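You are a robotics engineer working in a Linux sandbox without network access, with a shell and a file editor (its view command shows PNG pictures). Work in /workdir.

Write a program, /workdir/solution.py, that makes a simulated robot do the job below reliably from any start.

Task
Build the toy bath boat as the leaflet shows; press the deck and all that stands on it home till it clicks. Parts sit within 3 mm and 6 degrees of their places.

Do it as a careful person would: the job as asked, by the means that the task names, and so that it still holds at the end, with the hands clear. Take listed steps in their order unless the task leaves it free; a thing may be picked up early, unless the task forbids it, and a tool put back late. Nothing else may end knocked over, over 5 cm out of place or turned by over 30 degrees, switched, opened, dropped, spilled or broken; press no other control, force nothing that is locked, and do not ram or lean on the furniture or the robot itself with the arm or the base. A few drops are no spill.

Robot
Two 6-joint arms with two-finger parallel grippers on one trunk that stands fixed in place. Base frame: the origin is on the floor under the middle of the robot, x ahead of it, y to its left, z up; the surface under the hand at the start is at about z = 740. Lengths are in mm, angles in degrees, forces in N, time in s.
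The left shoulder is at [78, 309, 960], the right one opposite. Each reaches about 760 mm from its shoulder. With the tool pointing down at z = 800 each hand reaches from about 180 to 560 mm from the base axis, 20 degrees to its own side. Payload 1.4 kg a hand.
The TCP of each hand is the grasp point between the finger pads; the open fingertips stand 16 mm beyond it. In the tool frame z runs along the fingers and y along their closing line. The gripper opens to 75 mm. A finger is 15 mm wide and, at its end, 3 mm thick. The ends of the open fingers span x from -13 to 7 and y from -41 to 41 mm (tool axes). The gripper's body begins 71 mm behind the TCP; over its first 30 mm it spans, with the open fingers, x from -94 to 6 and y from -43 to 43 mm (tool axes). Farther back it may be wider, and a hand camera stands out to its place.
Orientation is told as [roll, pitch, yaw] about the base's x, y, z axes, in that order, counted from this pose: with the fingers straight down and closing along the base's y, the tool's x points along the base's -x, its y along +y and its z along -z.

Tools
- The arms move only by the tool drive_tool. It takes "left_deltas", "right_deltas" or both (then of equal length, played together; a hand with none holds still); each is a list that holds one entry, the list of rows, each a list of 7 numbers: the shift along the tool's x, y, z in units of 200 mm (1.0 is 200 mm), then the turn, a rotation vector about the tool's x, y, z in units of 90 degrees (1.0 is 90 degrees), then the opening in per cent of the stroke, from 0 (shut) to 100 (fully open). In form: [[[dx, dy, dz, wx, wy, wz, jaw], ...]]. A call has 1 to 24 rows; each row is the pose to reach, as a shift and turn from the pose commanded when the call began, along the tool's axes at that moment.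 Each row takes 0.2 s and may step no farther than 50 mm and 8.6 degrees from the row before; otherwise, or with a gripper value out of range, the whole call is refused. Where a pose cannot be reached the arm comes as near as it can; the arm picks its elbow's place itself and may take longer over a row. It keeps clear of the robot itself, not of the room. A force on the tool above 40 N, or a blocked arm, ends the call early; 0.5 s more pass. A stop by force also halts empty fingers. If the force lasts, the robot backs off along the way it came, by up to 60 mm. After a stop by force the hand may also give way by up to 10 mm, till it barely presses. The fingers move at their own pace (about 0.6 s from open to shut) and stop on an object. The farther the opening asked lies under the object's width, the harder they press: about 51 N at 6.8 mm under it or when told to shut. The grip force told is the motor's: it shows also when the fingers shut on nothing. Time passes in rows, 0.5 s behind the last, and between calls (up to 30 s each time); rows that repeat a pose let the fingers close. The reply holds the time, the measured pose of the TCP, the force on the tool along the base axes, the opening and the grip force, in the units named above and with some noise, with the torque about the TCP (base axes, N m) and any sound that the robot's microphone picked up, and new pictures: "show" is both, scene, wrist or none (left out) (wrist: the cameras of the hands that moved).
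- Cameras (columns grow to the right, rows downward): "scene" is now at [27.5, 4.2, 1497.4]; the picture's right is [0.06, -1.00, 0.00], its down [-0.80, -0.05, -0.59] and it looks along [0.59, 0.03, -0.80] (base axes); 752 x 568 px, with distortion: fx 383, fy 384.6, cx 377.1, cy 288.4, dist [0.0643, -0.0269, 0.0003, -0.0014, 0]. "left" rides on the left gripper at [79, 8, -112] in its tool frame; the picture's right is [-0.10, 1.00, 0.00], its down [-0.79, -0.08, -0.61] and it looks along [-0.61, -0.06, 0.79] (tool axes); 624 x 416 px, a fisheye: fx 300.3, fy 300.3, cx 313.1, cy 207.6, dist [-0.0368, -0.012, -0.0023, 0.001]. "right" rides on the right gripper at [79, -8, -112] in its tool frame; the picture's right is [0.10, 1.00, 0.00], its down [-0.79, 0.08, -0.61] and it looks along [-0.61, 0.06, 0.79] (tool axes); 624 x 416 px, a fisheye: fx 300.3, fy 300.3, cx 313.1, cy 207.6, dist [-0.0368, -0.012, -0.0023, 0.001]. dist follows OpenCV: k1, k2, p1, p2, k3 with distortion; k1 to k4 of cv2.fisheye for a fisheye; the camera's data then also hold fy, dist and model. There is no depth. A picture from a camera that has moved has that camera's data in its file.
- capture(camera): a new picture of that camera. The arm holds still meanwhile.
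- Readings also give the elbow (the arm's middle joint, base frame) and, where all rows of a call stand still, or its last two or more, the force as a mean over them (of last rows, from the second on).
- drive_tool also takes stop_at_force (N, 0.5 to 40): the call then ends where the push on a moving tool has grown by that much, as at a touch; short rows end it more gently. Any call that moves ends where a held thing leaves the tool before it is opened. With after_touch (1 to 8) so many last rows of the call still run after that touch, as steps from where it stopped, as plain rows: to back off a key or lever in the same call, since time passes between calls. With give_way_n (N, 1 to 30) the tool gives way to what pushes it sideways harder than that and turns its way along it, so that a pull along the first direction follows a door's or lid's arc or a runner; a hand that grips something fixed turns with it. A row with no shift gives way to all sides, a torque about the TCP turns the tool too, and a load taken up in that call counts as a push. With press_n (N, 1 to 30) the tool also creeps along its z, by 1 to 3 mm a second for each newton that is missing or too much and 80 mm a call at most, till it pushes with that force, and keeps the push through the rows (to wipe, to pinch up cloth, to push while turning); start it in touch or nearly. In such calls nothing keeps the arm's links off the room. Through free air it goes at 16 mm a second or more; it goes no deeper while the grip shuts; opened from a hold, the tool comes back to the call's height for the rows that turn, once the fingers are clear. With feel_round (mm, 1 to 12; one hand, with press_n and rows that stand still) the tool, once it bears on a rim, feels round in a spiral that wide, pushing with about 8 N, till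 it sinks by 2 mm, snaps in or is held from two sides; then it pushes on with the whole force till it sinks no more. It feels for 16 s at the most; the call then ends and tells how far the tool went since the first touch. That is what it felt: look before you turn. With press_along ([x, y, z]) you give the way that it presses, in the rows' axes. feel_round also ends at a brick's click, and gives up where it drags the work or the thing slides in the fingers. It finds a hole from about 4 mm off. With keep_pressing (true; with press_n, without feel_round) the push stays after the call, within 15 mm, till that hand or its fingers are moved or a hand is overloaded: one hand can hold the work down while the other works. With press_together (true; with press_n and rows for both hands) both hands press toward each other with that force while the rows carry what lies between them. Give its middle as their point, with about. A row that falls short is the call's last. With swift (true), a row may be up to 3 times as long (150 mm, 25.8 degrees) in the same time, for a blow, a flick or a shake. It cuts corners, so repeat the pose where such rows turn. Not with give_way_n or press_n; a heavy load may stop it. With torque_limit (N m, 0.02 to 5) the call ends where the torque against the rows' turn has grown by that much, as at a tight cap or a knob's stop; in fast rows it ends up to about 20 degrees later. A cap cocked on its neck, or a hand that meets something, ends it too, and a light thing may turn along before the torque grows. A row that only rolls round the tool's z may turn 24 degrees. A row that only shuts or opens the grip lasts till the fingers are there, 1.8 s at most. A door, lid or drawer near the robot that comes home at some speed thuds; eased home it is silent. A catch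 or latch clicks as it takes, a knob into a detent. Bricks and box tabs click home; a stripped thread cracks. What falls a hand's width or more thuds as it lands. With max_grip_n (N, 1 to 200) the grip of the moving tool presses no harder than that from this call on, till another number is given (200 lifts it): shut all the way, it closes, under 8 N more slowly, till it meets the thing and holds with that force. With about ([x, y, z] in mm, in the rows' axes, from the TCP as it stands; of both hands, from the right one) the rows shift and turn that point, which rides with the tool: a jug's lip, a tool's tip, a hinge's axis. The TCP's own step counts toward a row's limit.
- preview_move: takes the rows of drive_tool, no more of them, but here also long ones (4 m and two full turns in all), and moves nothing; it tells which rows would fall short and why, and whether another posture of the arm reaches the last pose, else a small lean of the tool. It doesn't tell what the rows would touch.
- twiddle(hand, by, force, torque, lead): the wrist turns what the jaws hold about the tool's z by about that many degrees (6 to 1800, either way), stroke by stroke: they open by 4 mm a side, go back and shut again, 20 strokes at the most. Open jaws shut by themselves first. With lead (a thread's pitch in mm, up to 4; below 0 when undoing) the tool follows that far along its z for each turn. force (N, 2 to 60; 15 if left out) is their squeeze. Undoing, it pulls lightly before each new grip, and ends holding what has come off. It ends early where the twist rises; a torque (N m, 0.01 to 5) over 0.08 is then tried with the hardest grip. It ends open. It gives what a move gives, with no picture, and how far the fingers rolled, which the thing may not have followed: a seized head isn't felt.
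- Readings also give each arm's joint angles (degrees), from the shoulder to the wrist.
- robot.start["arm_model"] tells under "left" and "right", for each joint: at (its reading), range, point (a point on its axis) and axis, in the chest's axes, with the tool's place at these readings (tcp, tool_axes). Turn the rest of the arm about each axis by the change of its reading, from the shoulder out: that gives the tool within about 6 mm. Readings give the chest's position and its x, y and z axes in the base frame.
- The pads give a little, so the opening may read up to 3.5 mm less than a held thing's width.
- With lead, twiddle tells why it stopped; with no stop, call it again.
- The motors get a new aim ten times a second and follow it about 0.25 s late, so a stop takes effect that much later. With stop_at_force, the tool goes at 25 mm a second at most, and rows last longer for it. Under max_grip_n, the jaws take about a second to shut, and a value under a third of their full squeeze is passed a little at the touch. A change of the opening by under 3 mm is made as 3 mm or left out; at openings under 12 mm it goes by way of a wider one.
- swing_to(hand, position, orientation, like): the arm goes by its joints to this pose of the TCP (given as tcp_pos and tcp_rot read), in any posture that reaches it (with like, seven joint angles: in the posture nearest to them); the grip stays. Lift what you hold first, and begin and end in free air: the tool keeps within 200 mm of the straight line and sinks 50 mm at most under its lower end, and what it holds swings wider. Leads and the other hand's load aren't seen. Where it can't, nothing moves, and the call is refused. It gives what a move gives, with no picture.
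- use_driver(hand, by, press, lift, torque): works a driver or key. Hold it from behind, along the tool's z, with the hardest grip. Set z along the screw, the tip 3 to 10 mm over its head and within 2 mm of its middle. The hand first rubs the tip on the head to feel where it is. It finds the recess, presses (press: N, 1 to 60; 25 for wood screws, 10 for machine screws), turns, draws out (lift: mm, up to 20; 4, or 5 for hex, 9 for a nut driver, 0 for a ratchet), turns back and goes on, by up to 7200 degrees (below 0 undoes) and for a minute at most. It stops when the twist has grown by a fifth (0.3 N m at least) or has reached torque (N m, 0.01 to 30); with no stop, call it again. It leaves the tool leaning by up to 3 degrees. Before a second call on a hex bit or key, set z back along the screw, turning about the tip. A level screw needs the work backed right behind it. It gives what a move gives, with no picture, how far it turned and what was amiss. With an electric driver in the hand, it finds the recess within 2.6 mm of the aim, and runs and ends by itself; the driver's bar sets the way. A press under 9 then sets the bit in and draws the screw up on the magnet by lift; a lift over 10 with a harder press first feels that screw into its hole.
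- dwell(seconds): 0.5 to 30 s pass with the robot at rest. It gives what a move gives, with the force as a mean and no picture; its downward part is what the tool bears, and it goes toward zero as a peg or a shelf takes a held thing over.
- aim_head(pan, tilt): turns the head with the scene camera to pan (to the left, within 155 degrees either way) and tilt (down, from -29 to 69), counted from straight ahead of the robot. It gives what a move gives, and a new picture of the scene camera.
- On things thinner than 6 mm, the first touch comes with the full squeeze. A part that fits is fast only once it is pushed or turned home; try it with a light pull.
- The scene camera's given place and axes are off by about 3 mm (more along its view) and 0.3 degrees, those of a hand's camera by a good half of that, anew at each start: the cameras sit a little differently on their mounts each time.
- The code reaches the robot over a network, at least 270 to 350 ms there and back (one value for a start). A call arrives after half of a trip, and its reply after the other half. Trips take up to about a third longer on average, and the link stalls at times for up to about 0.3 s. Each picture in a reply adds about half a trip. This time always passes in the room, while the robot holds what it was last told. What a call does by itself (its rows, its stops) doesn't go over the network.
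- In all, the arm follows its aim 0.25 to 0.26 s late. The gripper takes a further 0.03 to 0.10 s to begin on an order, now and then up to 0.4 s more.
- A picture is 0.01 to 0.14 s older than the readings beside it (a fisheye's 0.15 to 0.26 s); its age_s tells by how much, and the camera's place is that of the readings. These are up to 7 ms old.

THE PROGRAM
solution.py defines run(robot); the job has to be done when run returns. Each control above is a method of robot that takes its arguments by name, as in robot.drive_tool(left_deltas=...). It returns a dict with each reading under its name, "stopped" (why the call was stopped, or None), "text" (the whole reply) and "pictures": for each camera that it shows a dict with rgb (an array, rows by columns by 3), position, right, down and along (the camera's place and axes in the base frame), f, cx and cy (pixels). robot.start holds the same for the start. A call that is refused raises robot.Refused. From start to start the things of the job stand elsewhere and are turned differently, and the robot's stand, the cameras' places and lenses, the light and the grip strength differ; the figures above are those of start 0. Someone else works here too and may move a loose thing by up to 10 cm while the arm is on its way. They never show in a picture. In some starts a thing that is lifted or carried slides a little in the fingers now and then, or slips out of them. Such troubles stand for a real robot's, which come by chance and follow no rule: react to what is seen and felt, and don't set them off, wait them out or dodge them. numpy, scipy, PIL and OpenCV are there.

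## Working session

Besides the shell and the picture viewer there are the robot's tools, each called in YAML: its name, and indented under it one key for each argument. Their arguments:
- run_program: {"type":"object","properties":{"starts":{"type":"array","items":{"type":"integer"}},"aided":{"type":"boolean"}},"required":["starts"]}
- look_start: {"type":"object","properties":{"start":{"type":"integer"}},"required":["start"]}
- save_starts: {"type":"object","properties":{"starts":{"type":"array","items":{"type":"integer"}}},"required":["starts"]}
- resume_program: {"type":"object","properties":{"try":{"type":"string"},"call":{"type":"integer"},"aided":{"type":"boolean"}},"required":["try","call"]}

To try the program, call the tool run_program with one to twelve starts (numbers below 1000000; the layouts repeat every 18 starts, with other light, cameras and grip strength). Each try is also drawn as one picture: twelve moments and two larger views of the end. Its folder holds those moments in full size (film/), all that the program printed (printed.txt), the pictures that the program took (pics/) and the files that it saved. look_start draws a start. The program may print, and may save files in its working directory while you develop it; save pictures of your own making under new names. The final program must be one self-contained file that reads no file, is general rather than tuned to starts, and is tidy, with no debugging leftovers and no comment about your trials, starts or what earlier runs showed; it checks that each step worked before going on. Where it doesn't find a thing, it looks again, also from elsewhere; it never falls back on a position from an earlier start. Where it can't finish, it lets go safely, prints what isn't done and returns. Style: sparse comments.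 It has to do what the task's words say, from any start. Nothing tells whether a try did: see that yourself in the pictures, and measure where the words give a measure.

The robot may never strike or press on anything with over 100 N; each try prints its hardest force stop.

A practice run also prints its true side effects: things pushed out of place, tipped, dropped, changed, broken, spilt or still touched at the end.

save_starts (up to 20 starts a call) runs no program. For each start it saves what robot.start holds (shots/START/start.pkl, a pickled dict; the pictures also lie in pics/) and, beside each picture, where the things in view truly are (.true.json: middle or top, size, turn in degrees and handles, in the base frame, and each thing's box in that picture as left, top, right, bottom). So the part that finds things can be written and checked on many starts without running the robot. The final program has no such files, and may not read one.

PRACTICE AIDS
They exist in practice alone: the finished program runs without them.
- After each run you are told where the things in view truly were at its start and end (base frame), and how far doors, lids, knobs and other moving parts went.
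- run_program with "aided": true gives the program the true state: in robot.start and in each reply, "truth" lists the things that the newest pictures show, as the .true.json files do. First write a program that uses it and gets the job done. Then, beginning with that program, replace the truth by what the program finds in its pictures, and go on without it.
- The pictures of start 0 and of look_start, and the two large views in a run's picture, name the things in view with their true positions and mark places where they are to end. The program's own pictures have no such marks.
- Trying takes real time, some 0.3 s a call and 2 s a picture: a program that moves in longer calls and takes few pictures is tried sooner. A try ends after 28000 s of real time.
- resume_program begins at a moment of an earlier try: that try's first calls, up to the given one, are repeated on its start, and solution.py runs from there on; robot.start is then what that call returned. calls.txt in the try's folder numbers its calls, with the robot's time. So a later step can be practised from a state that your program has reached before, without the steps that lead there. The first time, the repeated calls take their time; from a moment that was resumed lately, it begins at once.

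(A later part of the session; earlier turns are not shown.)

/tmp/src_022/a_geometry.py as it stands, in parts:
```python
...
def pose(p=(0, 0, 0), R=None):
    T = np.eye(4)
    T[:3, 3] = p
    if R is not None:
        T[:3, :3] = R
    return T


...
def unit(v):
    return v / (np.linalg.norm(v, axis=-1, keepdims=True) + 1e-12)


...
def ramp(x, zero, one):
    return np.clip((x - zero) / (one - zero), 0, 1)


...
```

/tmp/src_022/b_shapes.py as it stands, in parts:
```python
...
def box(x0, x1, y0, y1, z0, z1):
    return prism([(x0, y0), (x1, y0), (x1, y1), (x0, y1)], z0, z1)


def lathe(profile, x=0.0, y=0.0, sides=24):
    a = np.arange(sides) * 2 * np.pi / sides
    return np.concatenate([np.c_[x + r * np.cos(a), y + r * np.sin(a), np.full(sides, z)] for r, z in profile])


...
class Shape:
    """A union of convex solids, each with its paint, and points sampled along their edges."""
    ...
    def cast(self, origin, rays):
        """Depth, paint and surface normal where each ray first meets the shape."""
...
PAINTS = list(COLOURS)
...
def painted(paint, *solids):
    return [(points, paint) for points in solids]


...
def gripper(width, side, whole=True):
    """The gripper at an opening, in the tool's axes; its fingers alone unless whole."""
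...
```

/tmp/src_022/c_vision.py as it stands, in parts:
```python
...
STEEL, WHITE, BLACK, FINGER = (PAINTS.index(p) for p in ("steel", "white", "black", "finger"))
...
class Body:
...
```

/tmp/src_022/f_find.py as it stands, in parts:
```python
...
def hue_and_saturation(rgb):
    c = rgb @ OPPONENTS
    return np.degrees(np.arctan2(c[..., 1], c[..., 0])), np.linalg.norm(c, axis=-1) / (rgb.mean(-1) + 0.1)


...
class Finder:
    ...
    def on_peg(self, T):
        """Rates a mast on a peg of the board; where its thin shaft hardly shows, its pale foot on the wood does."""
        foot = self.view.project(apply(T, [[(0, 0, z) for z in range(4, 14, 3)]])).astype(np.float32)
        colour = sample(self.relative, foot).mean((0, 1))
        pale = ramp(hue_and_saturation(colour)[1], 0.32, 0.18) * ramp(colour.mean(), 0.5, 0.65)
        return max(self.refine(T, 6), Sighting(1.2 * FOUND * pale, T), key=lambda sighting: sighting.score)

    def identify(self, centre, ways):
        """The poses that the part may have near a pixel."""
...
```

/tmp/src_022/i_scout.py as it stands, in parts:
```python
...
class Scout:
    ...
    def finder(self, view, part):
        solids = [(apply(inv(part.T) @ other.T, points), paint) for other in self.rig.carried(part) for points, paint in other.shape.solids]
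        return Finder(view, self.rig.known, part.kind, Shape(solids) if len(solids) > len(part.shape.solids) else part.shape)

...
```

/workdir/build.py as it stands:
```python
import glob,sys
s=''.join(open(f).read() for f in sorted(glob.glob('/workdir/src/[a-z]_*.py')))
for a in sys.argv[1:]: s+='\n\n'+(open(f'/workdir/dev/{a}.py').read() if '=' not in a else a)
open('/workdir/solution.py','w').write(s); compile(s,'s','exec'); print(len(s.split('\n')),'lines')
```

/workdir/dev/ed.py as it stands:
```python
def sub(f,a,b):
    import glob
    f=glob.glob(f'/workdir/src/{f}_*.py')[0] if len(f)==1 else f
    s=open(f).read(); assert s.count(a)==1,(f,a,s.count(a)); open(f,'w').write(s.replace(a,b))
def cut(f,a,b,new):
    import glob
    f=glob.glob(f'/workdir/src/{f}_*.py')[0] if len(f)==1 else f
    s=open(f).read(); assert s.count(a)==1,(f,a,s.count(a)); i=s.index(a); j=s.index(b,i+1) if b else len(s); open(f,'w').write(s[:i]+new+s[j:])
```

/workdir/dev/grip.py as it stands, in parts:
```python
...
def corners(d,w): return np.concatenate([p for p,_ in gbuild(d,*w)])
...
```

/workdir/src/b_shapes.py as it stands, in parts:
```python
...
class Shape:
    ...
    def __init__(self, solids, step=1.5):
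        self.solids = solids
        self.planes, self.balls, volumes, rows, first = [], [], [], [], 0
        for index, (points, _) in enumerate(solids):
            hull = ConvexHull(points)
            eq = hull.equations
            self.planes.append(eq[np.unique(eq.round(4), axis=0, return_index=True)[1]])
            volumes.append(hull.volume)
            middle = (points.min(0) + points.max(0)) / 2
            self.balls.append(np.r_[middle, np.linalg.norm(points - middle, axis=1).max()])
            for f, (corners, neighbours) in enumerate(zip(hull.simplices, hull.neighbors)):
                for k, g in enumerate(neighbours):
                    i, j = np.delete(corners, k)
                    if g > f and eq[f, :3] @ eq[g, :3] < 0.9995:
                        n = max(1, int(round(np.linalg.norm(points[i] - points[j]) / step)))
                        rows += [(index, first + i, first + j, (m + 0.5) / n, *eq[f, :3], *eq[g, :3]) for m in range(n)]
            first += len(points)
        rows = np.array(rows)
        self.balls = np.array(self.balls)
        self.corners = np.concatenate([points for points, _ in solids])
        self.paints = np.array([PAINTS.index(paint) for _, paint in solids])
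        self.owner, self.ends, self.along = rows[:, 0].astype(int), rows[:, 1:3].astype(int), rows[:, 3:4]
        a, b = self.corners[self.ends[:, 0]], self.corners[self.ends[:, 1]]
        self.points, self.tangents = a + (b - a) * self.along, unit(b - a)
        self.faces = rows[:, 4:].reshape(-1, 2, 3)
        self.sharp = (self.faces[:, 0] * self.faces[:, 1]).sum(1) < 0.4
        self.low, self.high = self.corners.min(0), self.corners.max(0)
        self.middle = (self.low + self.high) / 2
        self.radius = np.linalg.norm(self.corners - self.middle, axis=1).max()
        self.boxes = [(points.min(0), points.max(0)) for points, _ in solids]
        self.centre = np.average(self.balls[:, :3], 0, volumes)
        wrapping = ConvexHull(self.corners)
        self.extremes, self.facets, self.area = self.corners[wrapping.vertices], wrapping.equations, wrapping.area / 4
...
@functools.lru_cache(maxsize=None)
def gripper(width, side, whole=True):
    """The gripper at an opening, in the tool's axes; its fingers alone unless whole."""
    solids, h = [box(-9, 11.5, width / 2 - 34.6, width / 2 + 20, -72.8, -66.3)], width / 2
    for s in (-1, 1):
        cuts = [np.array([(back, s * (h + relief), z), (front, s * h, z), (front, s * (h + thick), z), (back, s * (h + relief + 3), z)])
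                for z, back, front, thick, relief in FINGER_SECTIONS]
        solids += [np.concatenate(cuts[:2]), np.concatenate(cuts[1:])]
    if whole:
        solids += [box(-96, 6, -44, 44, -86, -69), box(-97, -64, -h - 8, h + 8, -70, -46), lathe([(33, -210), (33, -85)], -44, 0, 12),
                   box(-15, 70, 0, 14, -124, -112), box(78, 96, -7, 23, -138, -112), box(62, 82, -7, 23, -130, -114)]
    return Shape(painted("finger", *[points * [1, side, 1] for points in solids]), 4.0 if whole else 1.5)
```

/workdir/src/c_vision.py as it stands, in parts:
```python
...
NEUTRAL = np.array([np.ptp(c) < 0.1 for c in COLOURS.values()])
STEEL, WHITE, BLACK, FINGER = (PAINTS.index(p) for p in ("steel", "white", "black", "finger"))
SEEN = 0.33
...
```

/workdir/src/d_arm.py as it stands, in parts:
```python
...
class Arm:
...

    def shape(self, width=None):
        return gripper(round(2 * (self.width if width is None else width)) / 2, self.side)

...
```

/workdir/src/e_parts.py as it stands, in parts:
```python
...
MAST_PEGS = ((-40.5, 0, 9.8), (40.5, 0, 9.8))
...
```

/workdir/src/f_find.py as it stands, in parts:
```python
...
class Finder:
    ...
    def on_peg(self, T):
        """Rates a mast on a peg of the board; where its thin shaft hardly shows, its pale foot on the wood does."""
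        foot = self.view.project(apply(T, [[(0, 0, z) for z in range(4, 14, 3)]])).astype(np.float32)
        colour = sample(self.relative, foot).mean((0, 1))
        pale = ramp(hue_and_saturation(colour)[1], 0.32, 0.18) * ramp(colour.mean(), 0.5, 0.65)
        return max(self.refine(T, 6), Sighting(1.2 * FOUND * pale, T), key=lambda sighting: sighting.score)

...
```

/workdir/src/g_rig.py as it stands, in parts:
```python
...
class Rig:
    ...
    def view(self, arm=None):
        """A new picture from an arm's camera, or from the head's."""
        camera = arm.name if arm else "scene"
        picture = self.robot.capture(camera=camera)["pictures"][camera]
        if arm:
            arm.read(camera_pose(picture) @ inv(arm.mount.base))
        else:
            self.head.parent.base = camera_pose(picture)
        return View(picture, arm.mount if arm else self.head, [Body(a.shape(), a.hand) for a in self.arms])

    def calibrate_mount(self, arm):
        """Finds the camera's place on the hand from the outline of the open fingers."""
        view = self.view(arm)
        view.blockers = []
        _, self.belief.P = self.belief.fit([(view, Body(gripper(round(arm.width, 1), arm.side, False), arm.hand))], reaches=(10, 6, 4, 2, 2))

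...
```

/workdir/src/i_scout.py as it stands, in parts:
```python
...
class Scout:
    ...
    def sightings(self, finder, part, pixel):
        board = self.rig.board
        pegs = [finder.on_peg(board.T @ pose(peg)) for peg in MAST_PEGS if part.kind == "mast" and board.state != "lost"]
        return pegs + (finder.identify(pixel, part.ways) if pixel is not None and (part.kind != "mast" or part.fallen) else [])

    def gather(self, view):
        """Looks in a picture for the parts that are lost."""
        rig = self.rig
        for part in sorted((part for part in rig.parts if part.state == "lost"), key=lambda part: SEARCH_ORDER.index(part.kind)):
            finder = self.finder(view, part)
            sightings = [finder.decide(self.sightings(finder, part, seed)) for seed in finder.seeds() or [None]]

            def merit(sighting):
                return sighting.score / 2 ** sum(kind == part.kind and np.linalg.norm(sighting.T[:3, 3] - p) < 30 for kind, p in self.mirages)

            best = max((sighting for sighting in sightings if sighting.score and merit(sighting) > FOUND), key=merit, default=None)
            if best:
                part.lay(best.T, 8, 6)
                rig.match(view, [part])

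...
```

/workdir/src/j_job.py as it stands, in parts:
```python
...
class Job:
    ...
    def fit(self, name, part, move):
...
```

```bash
cd /workdir/dev && python - <<'E'
from ed import *
sub('b','''def gripper(width, side, whole=True):
    """The gripper at an opening, in the tool's axes; its fingers alone unless whole."""''','''def gripper(width, side, body=True, camera=True):
    """The gripper at an opening, in the tool's axes."""''')
cut('b','''    if whole:
''',None,'''    if body:
        solids += [box(-96, 6, -44, 44, -86, -69), box(-97, -64, -h - 8, h + 8, -70, -46), lathe([(33, -210), (33, -85)], -44, 0, 12)]
    if camera:
        solids += [box(-15, 70, 0, 14, -124, -112), box(78, 96, -7, 23, -138, -112), box(62, 82, -7, 23, -130, -114)]
    return Shape(painted("finger", *[points * [1, side, 1] for points in solids]), 4.0 if body else 1.5)
''')
sub('d','''    def shape(self, width=None):
        return gripper(round(2 * (self.width if width is None else width)) / 2, self.side)''','''    def shape(self, width=None, camera=True):
        return gripper(round(2 * (self.width if width is None else width)) / 2, self.side, camera=camera)''')
sub('g','[Body(a.shape(), a.hand) for a in self.arms]','[Body(a.shape(camera=a is not arm), a.hand) for a in self.arms]')
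sub('g','''        _, self.belief.P = self.belief.fit([(view, Body(gripper(round(arm.width, 1), arm.side, False), arm.hand))], reaches=(10, 6, 4, 2, 2))''',
'''        fingers = Body(gripper(round(arm.width, 1), arm.side, body=False, camera=False), arm.hand)
        _, self.belief.P = self.belief.fit([(view, fingers)], reaches=(10, 6, 4, 2, 2))''')
sub('b','''        for index, (points, _) in enumerate(solids):''','''        for points, _ in solids:''')
sub('b','''rows += [(index, first + i,''','''rows += [(first + i,''')
sub('b','''        self.owner, self.ends, self.along = rows[:, 0].astype(int), rows[:, 1:3].astype(int), rows[:, 3:4]
        a, b = self.corners[self.ends[:, 0]], self.corners[self.ends[:, 1]]
        self.points, self.tangents = a + (b - a) * self.along, unit(b - a)
        self.faces = rows[:, 4:].reshape(-1, 2, 3)''','''        a, b = self.corners[rows[:, :2].astype(int).T]
        self.points, self.tangents = a + (b - a) * rows[:, 2:3], unit(b - a)
        self.faces = rows[:, 3:].reshape(-1, 2, 3)''')
cut('i','''        board = self.rig.board
        pegs = [finder.on_peg''','''
    def gather(''','''        """The poses that a part may have near a pixel; the mast stands on its board until it is first taken."""
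        board, pegged = self.rig.board, part.kind == "mast" and part.origin is None
        found = finder.identify(pixel, part.ways) if pixel is not None and (part.fallen or not pegged) else []
        if part.kind == "mast" and (part.fallen or pegged) and board.state != "lost":
            found += [finder.on_peg(board.T @ pose(peg)) for peg in MAST_PEGS]
        return found
''')
sub('f','''        pale = ramp(hue_and_saturation(colour)[1], 0.32, 0.18) * ramp(colour.mean(), 0.5, 0.65)
''','''        before_wood = (self.view.cast(self.view.blockers + self.known, foot[0])[1] == WOOD).all()
        pale = before_wood * ramp(hue_and_saturation(colour)[1], 0.32, 0.18) * ramp(colour.mean(), 0.5, 0.65)
''')
sub('c','''STEEL, WHITE, BLACK, FINGER = (PAINTS.index(p) for p in ("steel", "white", "black", "finger"))''','''STEEL, WHITE, BLACK, WOOD, FINGER = (PAINTS.index(p) for p in ("steel", "white", "black", "wood", "finger"))''')
E
cd .. && python build.py spy && cat dev/t33.py
```

```text
2199 lines
from fake import *
import glob
from PIL import Image
def cases():
    for s in list(range(18))+list(range(100,120)): yield f'shot{s}',s,None
    for r in sorted(glob.glob('/workdir/runs/01[68]_start*')): yield r.split('/')[-1],int(r.split('start')[1]),sorted(glob.glob(r+'/pics/*_scene.json'))[2][:-5]
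def setup(s,f):
    r=R(); r.start=pickle.load(open(f'/workdir/shots/{s}/start.pkl','rb')); r.Refused=KeyError
    job=Job(r); rig=job.rig; rig.robot=type('x',(),dict(npic=0,truth=[],n=0,pic=None))
    pic=r.start['pictures']['scene']; bl=[Body(a.shape(),a.hand) for a in rig.arms]
    T=json.load(open(f'/workdir/shots/{s}/pics/000_scene.true.json'))['things']
    if f:
        pic=json.load(open(f+'.json')); pic['rgb']=np.array(Image.open(f+'.png').convert('RGB')); bl=[]
        T=list({(t['name'],tuple(t['centre'])):t for c in('scene','left','right') for t in json.load(open(f'/workdir/shots/{s}/pics/000_{c}.true.json'))['things']}.values())
    rig.robot.pic=pic
    rig.head.parent.base=camera_pose(pic)
    return job,View(pic,rig.head,bl),[t for t in T if t['name'] in NAMES]
if __name__=='__main__':
  solution.spy_match=None
  for k,(tag,s,f) in enumerate(cases()):
    if k%2!=int(sys.argv[1]): continue
    job,view,T=setup(s,f); t0=time.time(); job.scout.gather(view); out=[]
    for p in job.rig.parts:
        ts=[t for t in T if NAMES[t['name']]==p.kind]
        if p.state!='lost' and ts and min(np.linalg.norm(p.middle-t['centre']) for t in ts)>22: out.append(f'MIRAGE {p.kind} {p.middle[:2].round()}')
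        if p.state!='lost' and not ts and p.kind!='board': out.append(f'EXTRA {p.kind} {p.middle[:2].round()}')
    for t in T:
        if not any(p.kind==NAMES[t['name']] and p.state!='lost' and np.linalg.norm(p.middle-t['centre'])<=22 for p in job.rig.parts): out.append(f"miss {NAMES[t['name']]} {t['centre'][:2]}")
    if out: solution._print(tag,f'{time.time()-t0:.0f}s',*out,sep='; ',flush=True)
```

```bash
cd /workdir/dev && (OMP_NUM_THREADS=1 python t33.py 0 > /tmp/g0 2>&1 & OMP_NUM_THREADS=1 python t33.py 1 > /tmp/g1 2>&1; wait); cat /tmp/g0 /tmp/g1 | cut -c1-200 | grep -E "mast|MIRAGE|EXTRA|Error|01[68]_"; cat /tmp/g0 /tmp/g1 | wc -l
```

```text
shot2; 10s; MIRAGE bollard [631. 288.]; miss ballast [477.0, 332.0]; miss ring [651.0, 315.0]; miss bollard [502.0, 393.0]; miss beacon [358.0, -56.0]; miss mast [546.0, 5.0]; miss pennant [631.0, -41
shot4; 12s; MIRAGE bollard [387. 275.]; MIRAGE bollard [ 580. -261.]; miss deck [722.0, 280.0]; miss bollard [454.0, 146.0]; miss bollard [673.0, 161.0]; miss beacon [593.0, -222.0]; miss mast [577.0,
shot8; 13s; MIRAGE ballast [671. 176.]; miss ballast [410.0, 165.0]; miss axle [658.0, 335.0]; miss bollard [477.0, 324.0]; miss stack [471.0, -263.0]
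shot10; 12s; miss axle [627.0, 194.0]; miss ring [481.0, 75.0]; miss bollard [564.0, 65.0]; miss mast [417.0, -367.0]
shot16; 15s; MIRAGE wheelhouse [ 450. -292.]; miss ballast [575.0, 248.0]; miss bollard [346.0, 186.0]; miss wheelhouse [631.0, -240.0]; miss mast [550.0, -190.0]; miss pennant [440.0, -296.0]
shot100; 15s; miss mast [417.0, -367.0]
shot102; 13s; MIRAGE bollard [759. 448.]; miss ring [623.0, 486.0]; miss bollard [487.0, 409.0]; miss roof [505.0, 19.0]; miss mast [678.0, 56.0]; miss pennant [476.0, -157.0]
shot104; 14s; MIRAGE bollard [ 680. -706.]; miss axle [601.0, 491.0]; miss ring [482.0, 450.0]; miss bollard [632.0, 357.0]; miss bollard [586.0, 414.0]
shot110; 11s; MIRAGE bollard [291. -32.]; miss ballast [477.0, 332.0]; miss bollard [502.0, 393.0]; miss beacon [358.0, -56.0]; miss mast [546.0, 5.0]; miss pennant [631.0, -41.0]; miss stack [447.0, 
shot112; 13s; miss deck [722.0, 280.0]; miss beacon [593.0, -222.0]; miss mast [577.0, -86.0]; miss pennant [675.0, -179.0]
shot118; 13s; MIRAGE bollard [ 591. -309.]; miss axle [627.0, 194.0]; miss ring [481.0, 75.0]; miss bollard [564.0, 65.0]
shot5; 13s; MIRAGE bollard [299. 135.]; miss ring [525.0, 152.0]; miss ring [554.0, 225.0]; miss bollard [468.0, 159.0]; miss bollard [563.0, 67.0]; miss beacon [534.0, -253.0]; miss mast [688.0, -269
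shot9; 13s; MIRAGE ballast [ 585. -171.]; miss ballast [542.0, 261.0]; miss ring [483.0, 378.0]; miss beacon [731.0, -286.0]; miss mast [506.0, -168.0]; miss stack [348.0, -65.0]; miss stack [406.0, -
shot11; 13s; miss axle [673.0, 21.0]; miss ring [556.0, 299.0]; miss roof [410.0, -138.0]; miss mast [604.0, -132.0]; miss stack [466.0, -148.0]
shot13; 13s; miss axle [505.0, 184.0]; miss mast [498.0, -296.0]; miss stack [586.0, 67.0]
shot15; 15s; MIRAGE bollard [648. 260.]; MIRAGE bollard [617. 257.]; miss axle [680.0, 477.0]; miss bollard [547.0, 368.0]; miss bollard [542.0, 287.0]
shot17; 13s; MIRAGE bollard [610. 412.]; miss ring [351.0, 612.0]; miss bollard [632.0, 432.0]; miss bollard [496.0, 544.0]; miss wheelhouse [436.0, 15.0]; miss beacon [681.0, -76.0]; miss stack [489.
shot101; 12s; miss ring [557.0, 299.0]; miss roof [410.0, -138.0]; miss mast [604.0, -132.0]; miss pennant [509.0, -227.0]; miss stack [466.0, -148.0]
shot103; 15s; MIRAGE deck [ 509. -367.]; miss ballast [416.0, 95.0]; miss axle [505.0, 184.0]; miss deck [500.0, -53.0]; miss roof [590.0, -452.0]; miss mast [498.0, -296.0]; miss stack [586.0, 67.0]
shot105; 12s; miss axle [680.0, 477.0]; miss bollard [547.0, 368.0]; miss bollard [542.0, 287.0]; miss roof [767.0, -115.0]; miss mast [593.0, -160.0]; miss stack [671.0, -256.0]
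shot107; 13s; miss ballast [234.0, 662.0]; miss ring [641.0, 387.0]; miss bollard [632.0, 432.0]; miss bollard [496.0, 544.0]; miss wheelhouse [436.0, 15.0]; miss beacon [681.0, -76.0]; miss mast [623
shot109; 12s; MIRAGE bollard [ 403. -489.]; miss ballast [687.0, 366.0]; miss axle [660.0, 251.0]; miss ring [469.0, 201.0]; miss bollard [570.0, 92.0]; miss roof [485.0, -331.0]; miss stack [552.0, -
shot113; 12s; miss ring [525.0, 152.0]; miss ring [554.0, 225.0]; miss bollard [468.0, 159.0]; miss bollard [563.0, 67.0]; miss wheelhouse [445.0, -397.0]; miss beacon [534.0, -253.0]; miss mast [688.
shot115; 12s; miss mast [594.0, -312.0]; miss pennant [526.0, -370.0]
shot117; 11s; miss ballast [542.0, 261.0]; miss ring [483.0, 378.0]; miss mast [506.0, -168.0]
36
```

```bash
cd /workdir/dev && sed -e "s/    for s in list(range(18))+list(range(100,120)): yield f'shot{s}',s,None//" -e "s/01\[68\]_start/02[024]_start/" -e "s/int(r.split('start')\[1\]),sorted(glob.glob(r+'\/pics\/\*_scene.json'))\[2\]/int(r.split('start')[1])%18,sorted(glob.glob(r+'\/pics\/???_scene.json'))[2]/" -e "s/    if out: solution/    if 1: solution/" t33.py > t41.py && (OMP_NUM_THREADS=1 python t41.py 0 > /tmp/g0 2>&1 & OMP_NUM_THREADS=1 python t41.py 1 > /tmp/g1 2>&1; wait); cat /tmp/g0 /tmp/g1 | cut -c1-200 | grep -E "miss|MIRAGE|EXTRA|Error"; cat /tmp/g0 /tmp/g1 | wc -l
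```

```text
36
```

run_program:
  starts: [201]
  aided: true

```text
start 201: the program ran to its end; ended at 2070 s after 1226 calls; force stops 0; side effects: none; picture: runs/026_start201/film.png
truly, at the start (base frame, mm): red boat hull middle [353.0, 207.0, 760.0], turned -160.0 degrees; steel ballast block middle [507.0, 556.0, 749.0], turned 69.0 degrees; green paddle axle middle [508.0, 414.0, 765.0], turned -129.0 degrees; orange life ring middle [680.0, 62.0, 744.0], turned 81.0 degrees; orange life ring middle [425.0, 493.0, 744.0], turned 93.0 degrees; beige boat deck middle [515.0, 73.0, 757.0], turned -96.0 degrees; black bollard middle [566.0, 228.0, 748.0], turned 45.0 degrees; black bollard middle [439.0, 308.0, 748.0], turned 149.0 degrees; white cabin middle [405.0, -8.0, 758.0], turned -80.0 degrees; blue wheelhouse middle [503.0, -111.0, 753.0], turned 85.0 degrees; red roof middle [624.0, 195.0, 749.0], turned 91.0 degrees; green beacon middle [581.0, -264.0, 749.0], turned -166.0 degrees; white mast middle [608.0, -76.0, 795.0], turned -81.0 degrees; blue pennant middle [470.0, -245.0, 744.0], turned -74.0 degrees; yellow smokestack middle [758.0, 71.0, 749.0], turned 42.0 degrees; yellow smokestack middle [425.0, -124.0, 749.0], turned 16.0 degrees
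truly, at the end (base frame, mm): red boat hull middle [325.0, 0.0, 760.0], turned -179.0 degrees; green paddle axle middle [339.0, -1.0, 769.0], turned -178.0 degrees; orange life ring middle [404.0, 2.0, 800.0], turned -153.0 degrees; beige boat deck middle [325.0, 0.0, 790.0], turned -178.0 degrees; black bollard middle [283.0, 15.0, 794.0], turned -51.0 degrees; black bollard middle [283.0, -17.0, 794.0], turned -124.0 degrees; white cabin middle [342.0, 0.0, 804.0], turned -179.0 degrees; blue wheelhouse middle [318.0, 0.0, 830.0], turned -179.0 degrees; red roof middle [318.0, 0.0, 850.0], turned 1.0 degrees; green beacon middle [318.0, 0.0, 860.0], turned 92.0 degrees; white mast middle [253.0, -2.0, 831.0], turned -2.0 degrees; blue pennant middle [267.0, -2.0, 877.0], turned -178.0 degrees; yellow smokestack middle [346.0, 0.0, 834.0], turned -49.0 degrees; yellow smokestack middle [370.0, 1.0, 834.0], turned -159.0 degrees
The boat is built.
```

```bash
cd /workdir && python dev/stats.py 026; grep -c -E "leant|hull=0.0" runs/026_start201/log.txt; grep -h "DONE ballast" runs/02[0256]*/log.txt | cut -c1-170 | awk '{print $5,$6,$7,$8,$9,$10,$11,$12,$13,$14,$15,$16,$17,$18,$19,$20,$21,$22,$23}' | head -30; python build.py; cp solution.py /tmp/sol_027.py
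```

```text
start201 deck18 boll12 boll12 cabi24 stac18 stac30 whee18 roof30 beac12 mast30 penn12 picks 27
2
true-est [-4.2 2.7 0.4] tilt 0 yaw -179.0/-180 hull true-est [-3.8 2.6 -0. ] tilt 0 yaw -180.0/-180 
true-est [-0.5 -0.7 0.5] tilt 0 yaw 0.0/180 hull true-est [ 0.6 -0.3 -0. ] tilt 0 yaw -180.0/-180
true-est [-0.6 -1. 0.3] tilt 0 yaw 0.0/-180 hull true-est [ 0. -1.3 -0.1] tilt 0 yaw 180.0/180 
true-est [-3. -5.1 0.4] tilt 0 yaw 0.0/-180 hull true-est [-2.8 -5.9 -0. ] tilt 0 yaw 180.0/180 
true-est [-5.4 1.9 0.5] tilt 0 yaw 0.0/180 hull true-est [-4.7 1.6 0.1] tilt 0 yaw -180.0/-180  
true-est [-0.9 1.1 0.7] tilt 0 yaw 180.0/-180 hull true-est [-0.4 0.3 0.3] tilt 0 yaw -180.0/-180  
true-est [-2.9 2.9 0.3] tilt 0 yaw 180.0/180 hull true-est [-2.8 2.9 -0.1] tilt 0 yaw -180.0/-180  
true-est [-0.5 0.7 0.5] tilt 0 yaw 180.0/-180 hull true-est [ 0.1 0.4 -0. ] tilt 0 yaw 180.0/180
true-est [-3.9 -0.9 0.6] tilt 0 yaw 180.0/180 hull true-est [-3.5 -0.9 0.1] tilt 0 yaw 180.0/180  
true-est [ 5. -7.6 0.4] tilt 0 yaw 180.0/180 hull true-est [ 4.5 -7.7 -0. ] tilt 0 yaw
true-est [-3.9 -1.6 0.2] tilt 0 yaw 0.0/-180 hull true-est [-3.9 -1.6 -0.2] tilt 0 yaw 180.0/-180  
true-est [-8.7 -3.7 0.5] tilt 0 yaw 0.0/-180 hull true-est [-9. -3.1 0. ] tilt 0 yaw 180.0/-180 
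true-est [-3. 2.2 0.7] tilt 0 yaw -180.0/-180 hull true-est [-2.7 2.7 0.2] tilt 0 yaw -180.0/180  
true-est [-3.4 -4.3 0.4] tilt 0 yaw 0.0/180 hull true-est [-4.1 -4.5 -0. ] tilt 0 yaw 180.0/-180 
true-est [-3.1 -1.8 0.5] tilt 0 yaw 0.0/-180 hull true-est [-2.7 -2.4 -0. ] tilt 0 yaw 180.0/-180 
true-est [-3.5 0.3 0.5] tilt 0 yaw 0.0/-180 hull true-est [-3.2 0.4 -0.1] tilt 0 yaw -180.0/-180  
true-est [-5.5 -0.5 0.6] tilt 0 yaw 0.0/-180 hull true-est [-5.3 0.4 0.1] tilt 0 yaw 180.0/179  
true-est [ 0.2 -0.1 0.6] tilt 0 yaw 180.0/179 hull true-est [-0.1 -0.5 0.2] tilt 0 yaw -180.0/-180 
true-est [-2.4 2.4 0.5] tilt 0 yaw 1.0/-180 hull true-est [-2.5 3.1 0.1] tilt 0 yaw -180.0/180  
true-est [-3.6 0.9 0.5] tilt 0 yaw -179.0/-180 hull true-est [-3.9 1.3 0. ] tilt 0 yaw -180.0/-180 
true-est [-5. 2. 0.4] tilt 0 yaw 0.0/179 hull true-est [-5.5 2.3 -0.1] tilt 0 yaw -180.0/180  
true-est [ 2. -3.4 0.5] tilt 0 yaw 180.0/180 hull true-est [ 1.3 -2.8 0.1] tilt 0 yaw -180.0/-180
true-est [-5.7 3.7 0.1] tilt 0 yaw 1.0/180 hull true-est [-6.1 3.5 -0.3] tilt 0 yaw -180.0/-180  
true-est [-5.8 1.5 0.4] tilt 0 yaw 180.0/180 hull true-est [-5.7 2.1 -0. ] tilt 0 yaw 180.0/-180 
true-est [-0.5 -0.7 0.4] tilt 0 yaw 0.0/180 hull true-est [-0. -0.8 -0. ] tilt 0 yaw -180.0/180 
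true-est [-1.3 -0.4 0.4] tilt 0 yaw 0.0/180 hull true-est [-1.6 -0.6 -0. ] tilt 0 yaw -180.0/180 
2093 lines
```

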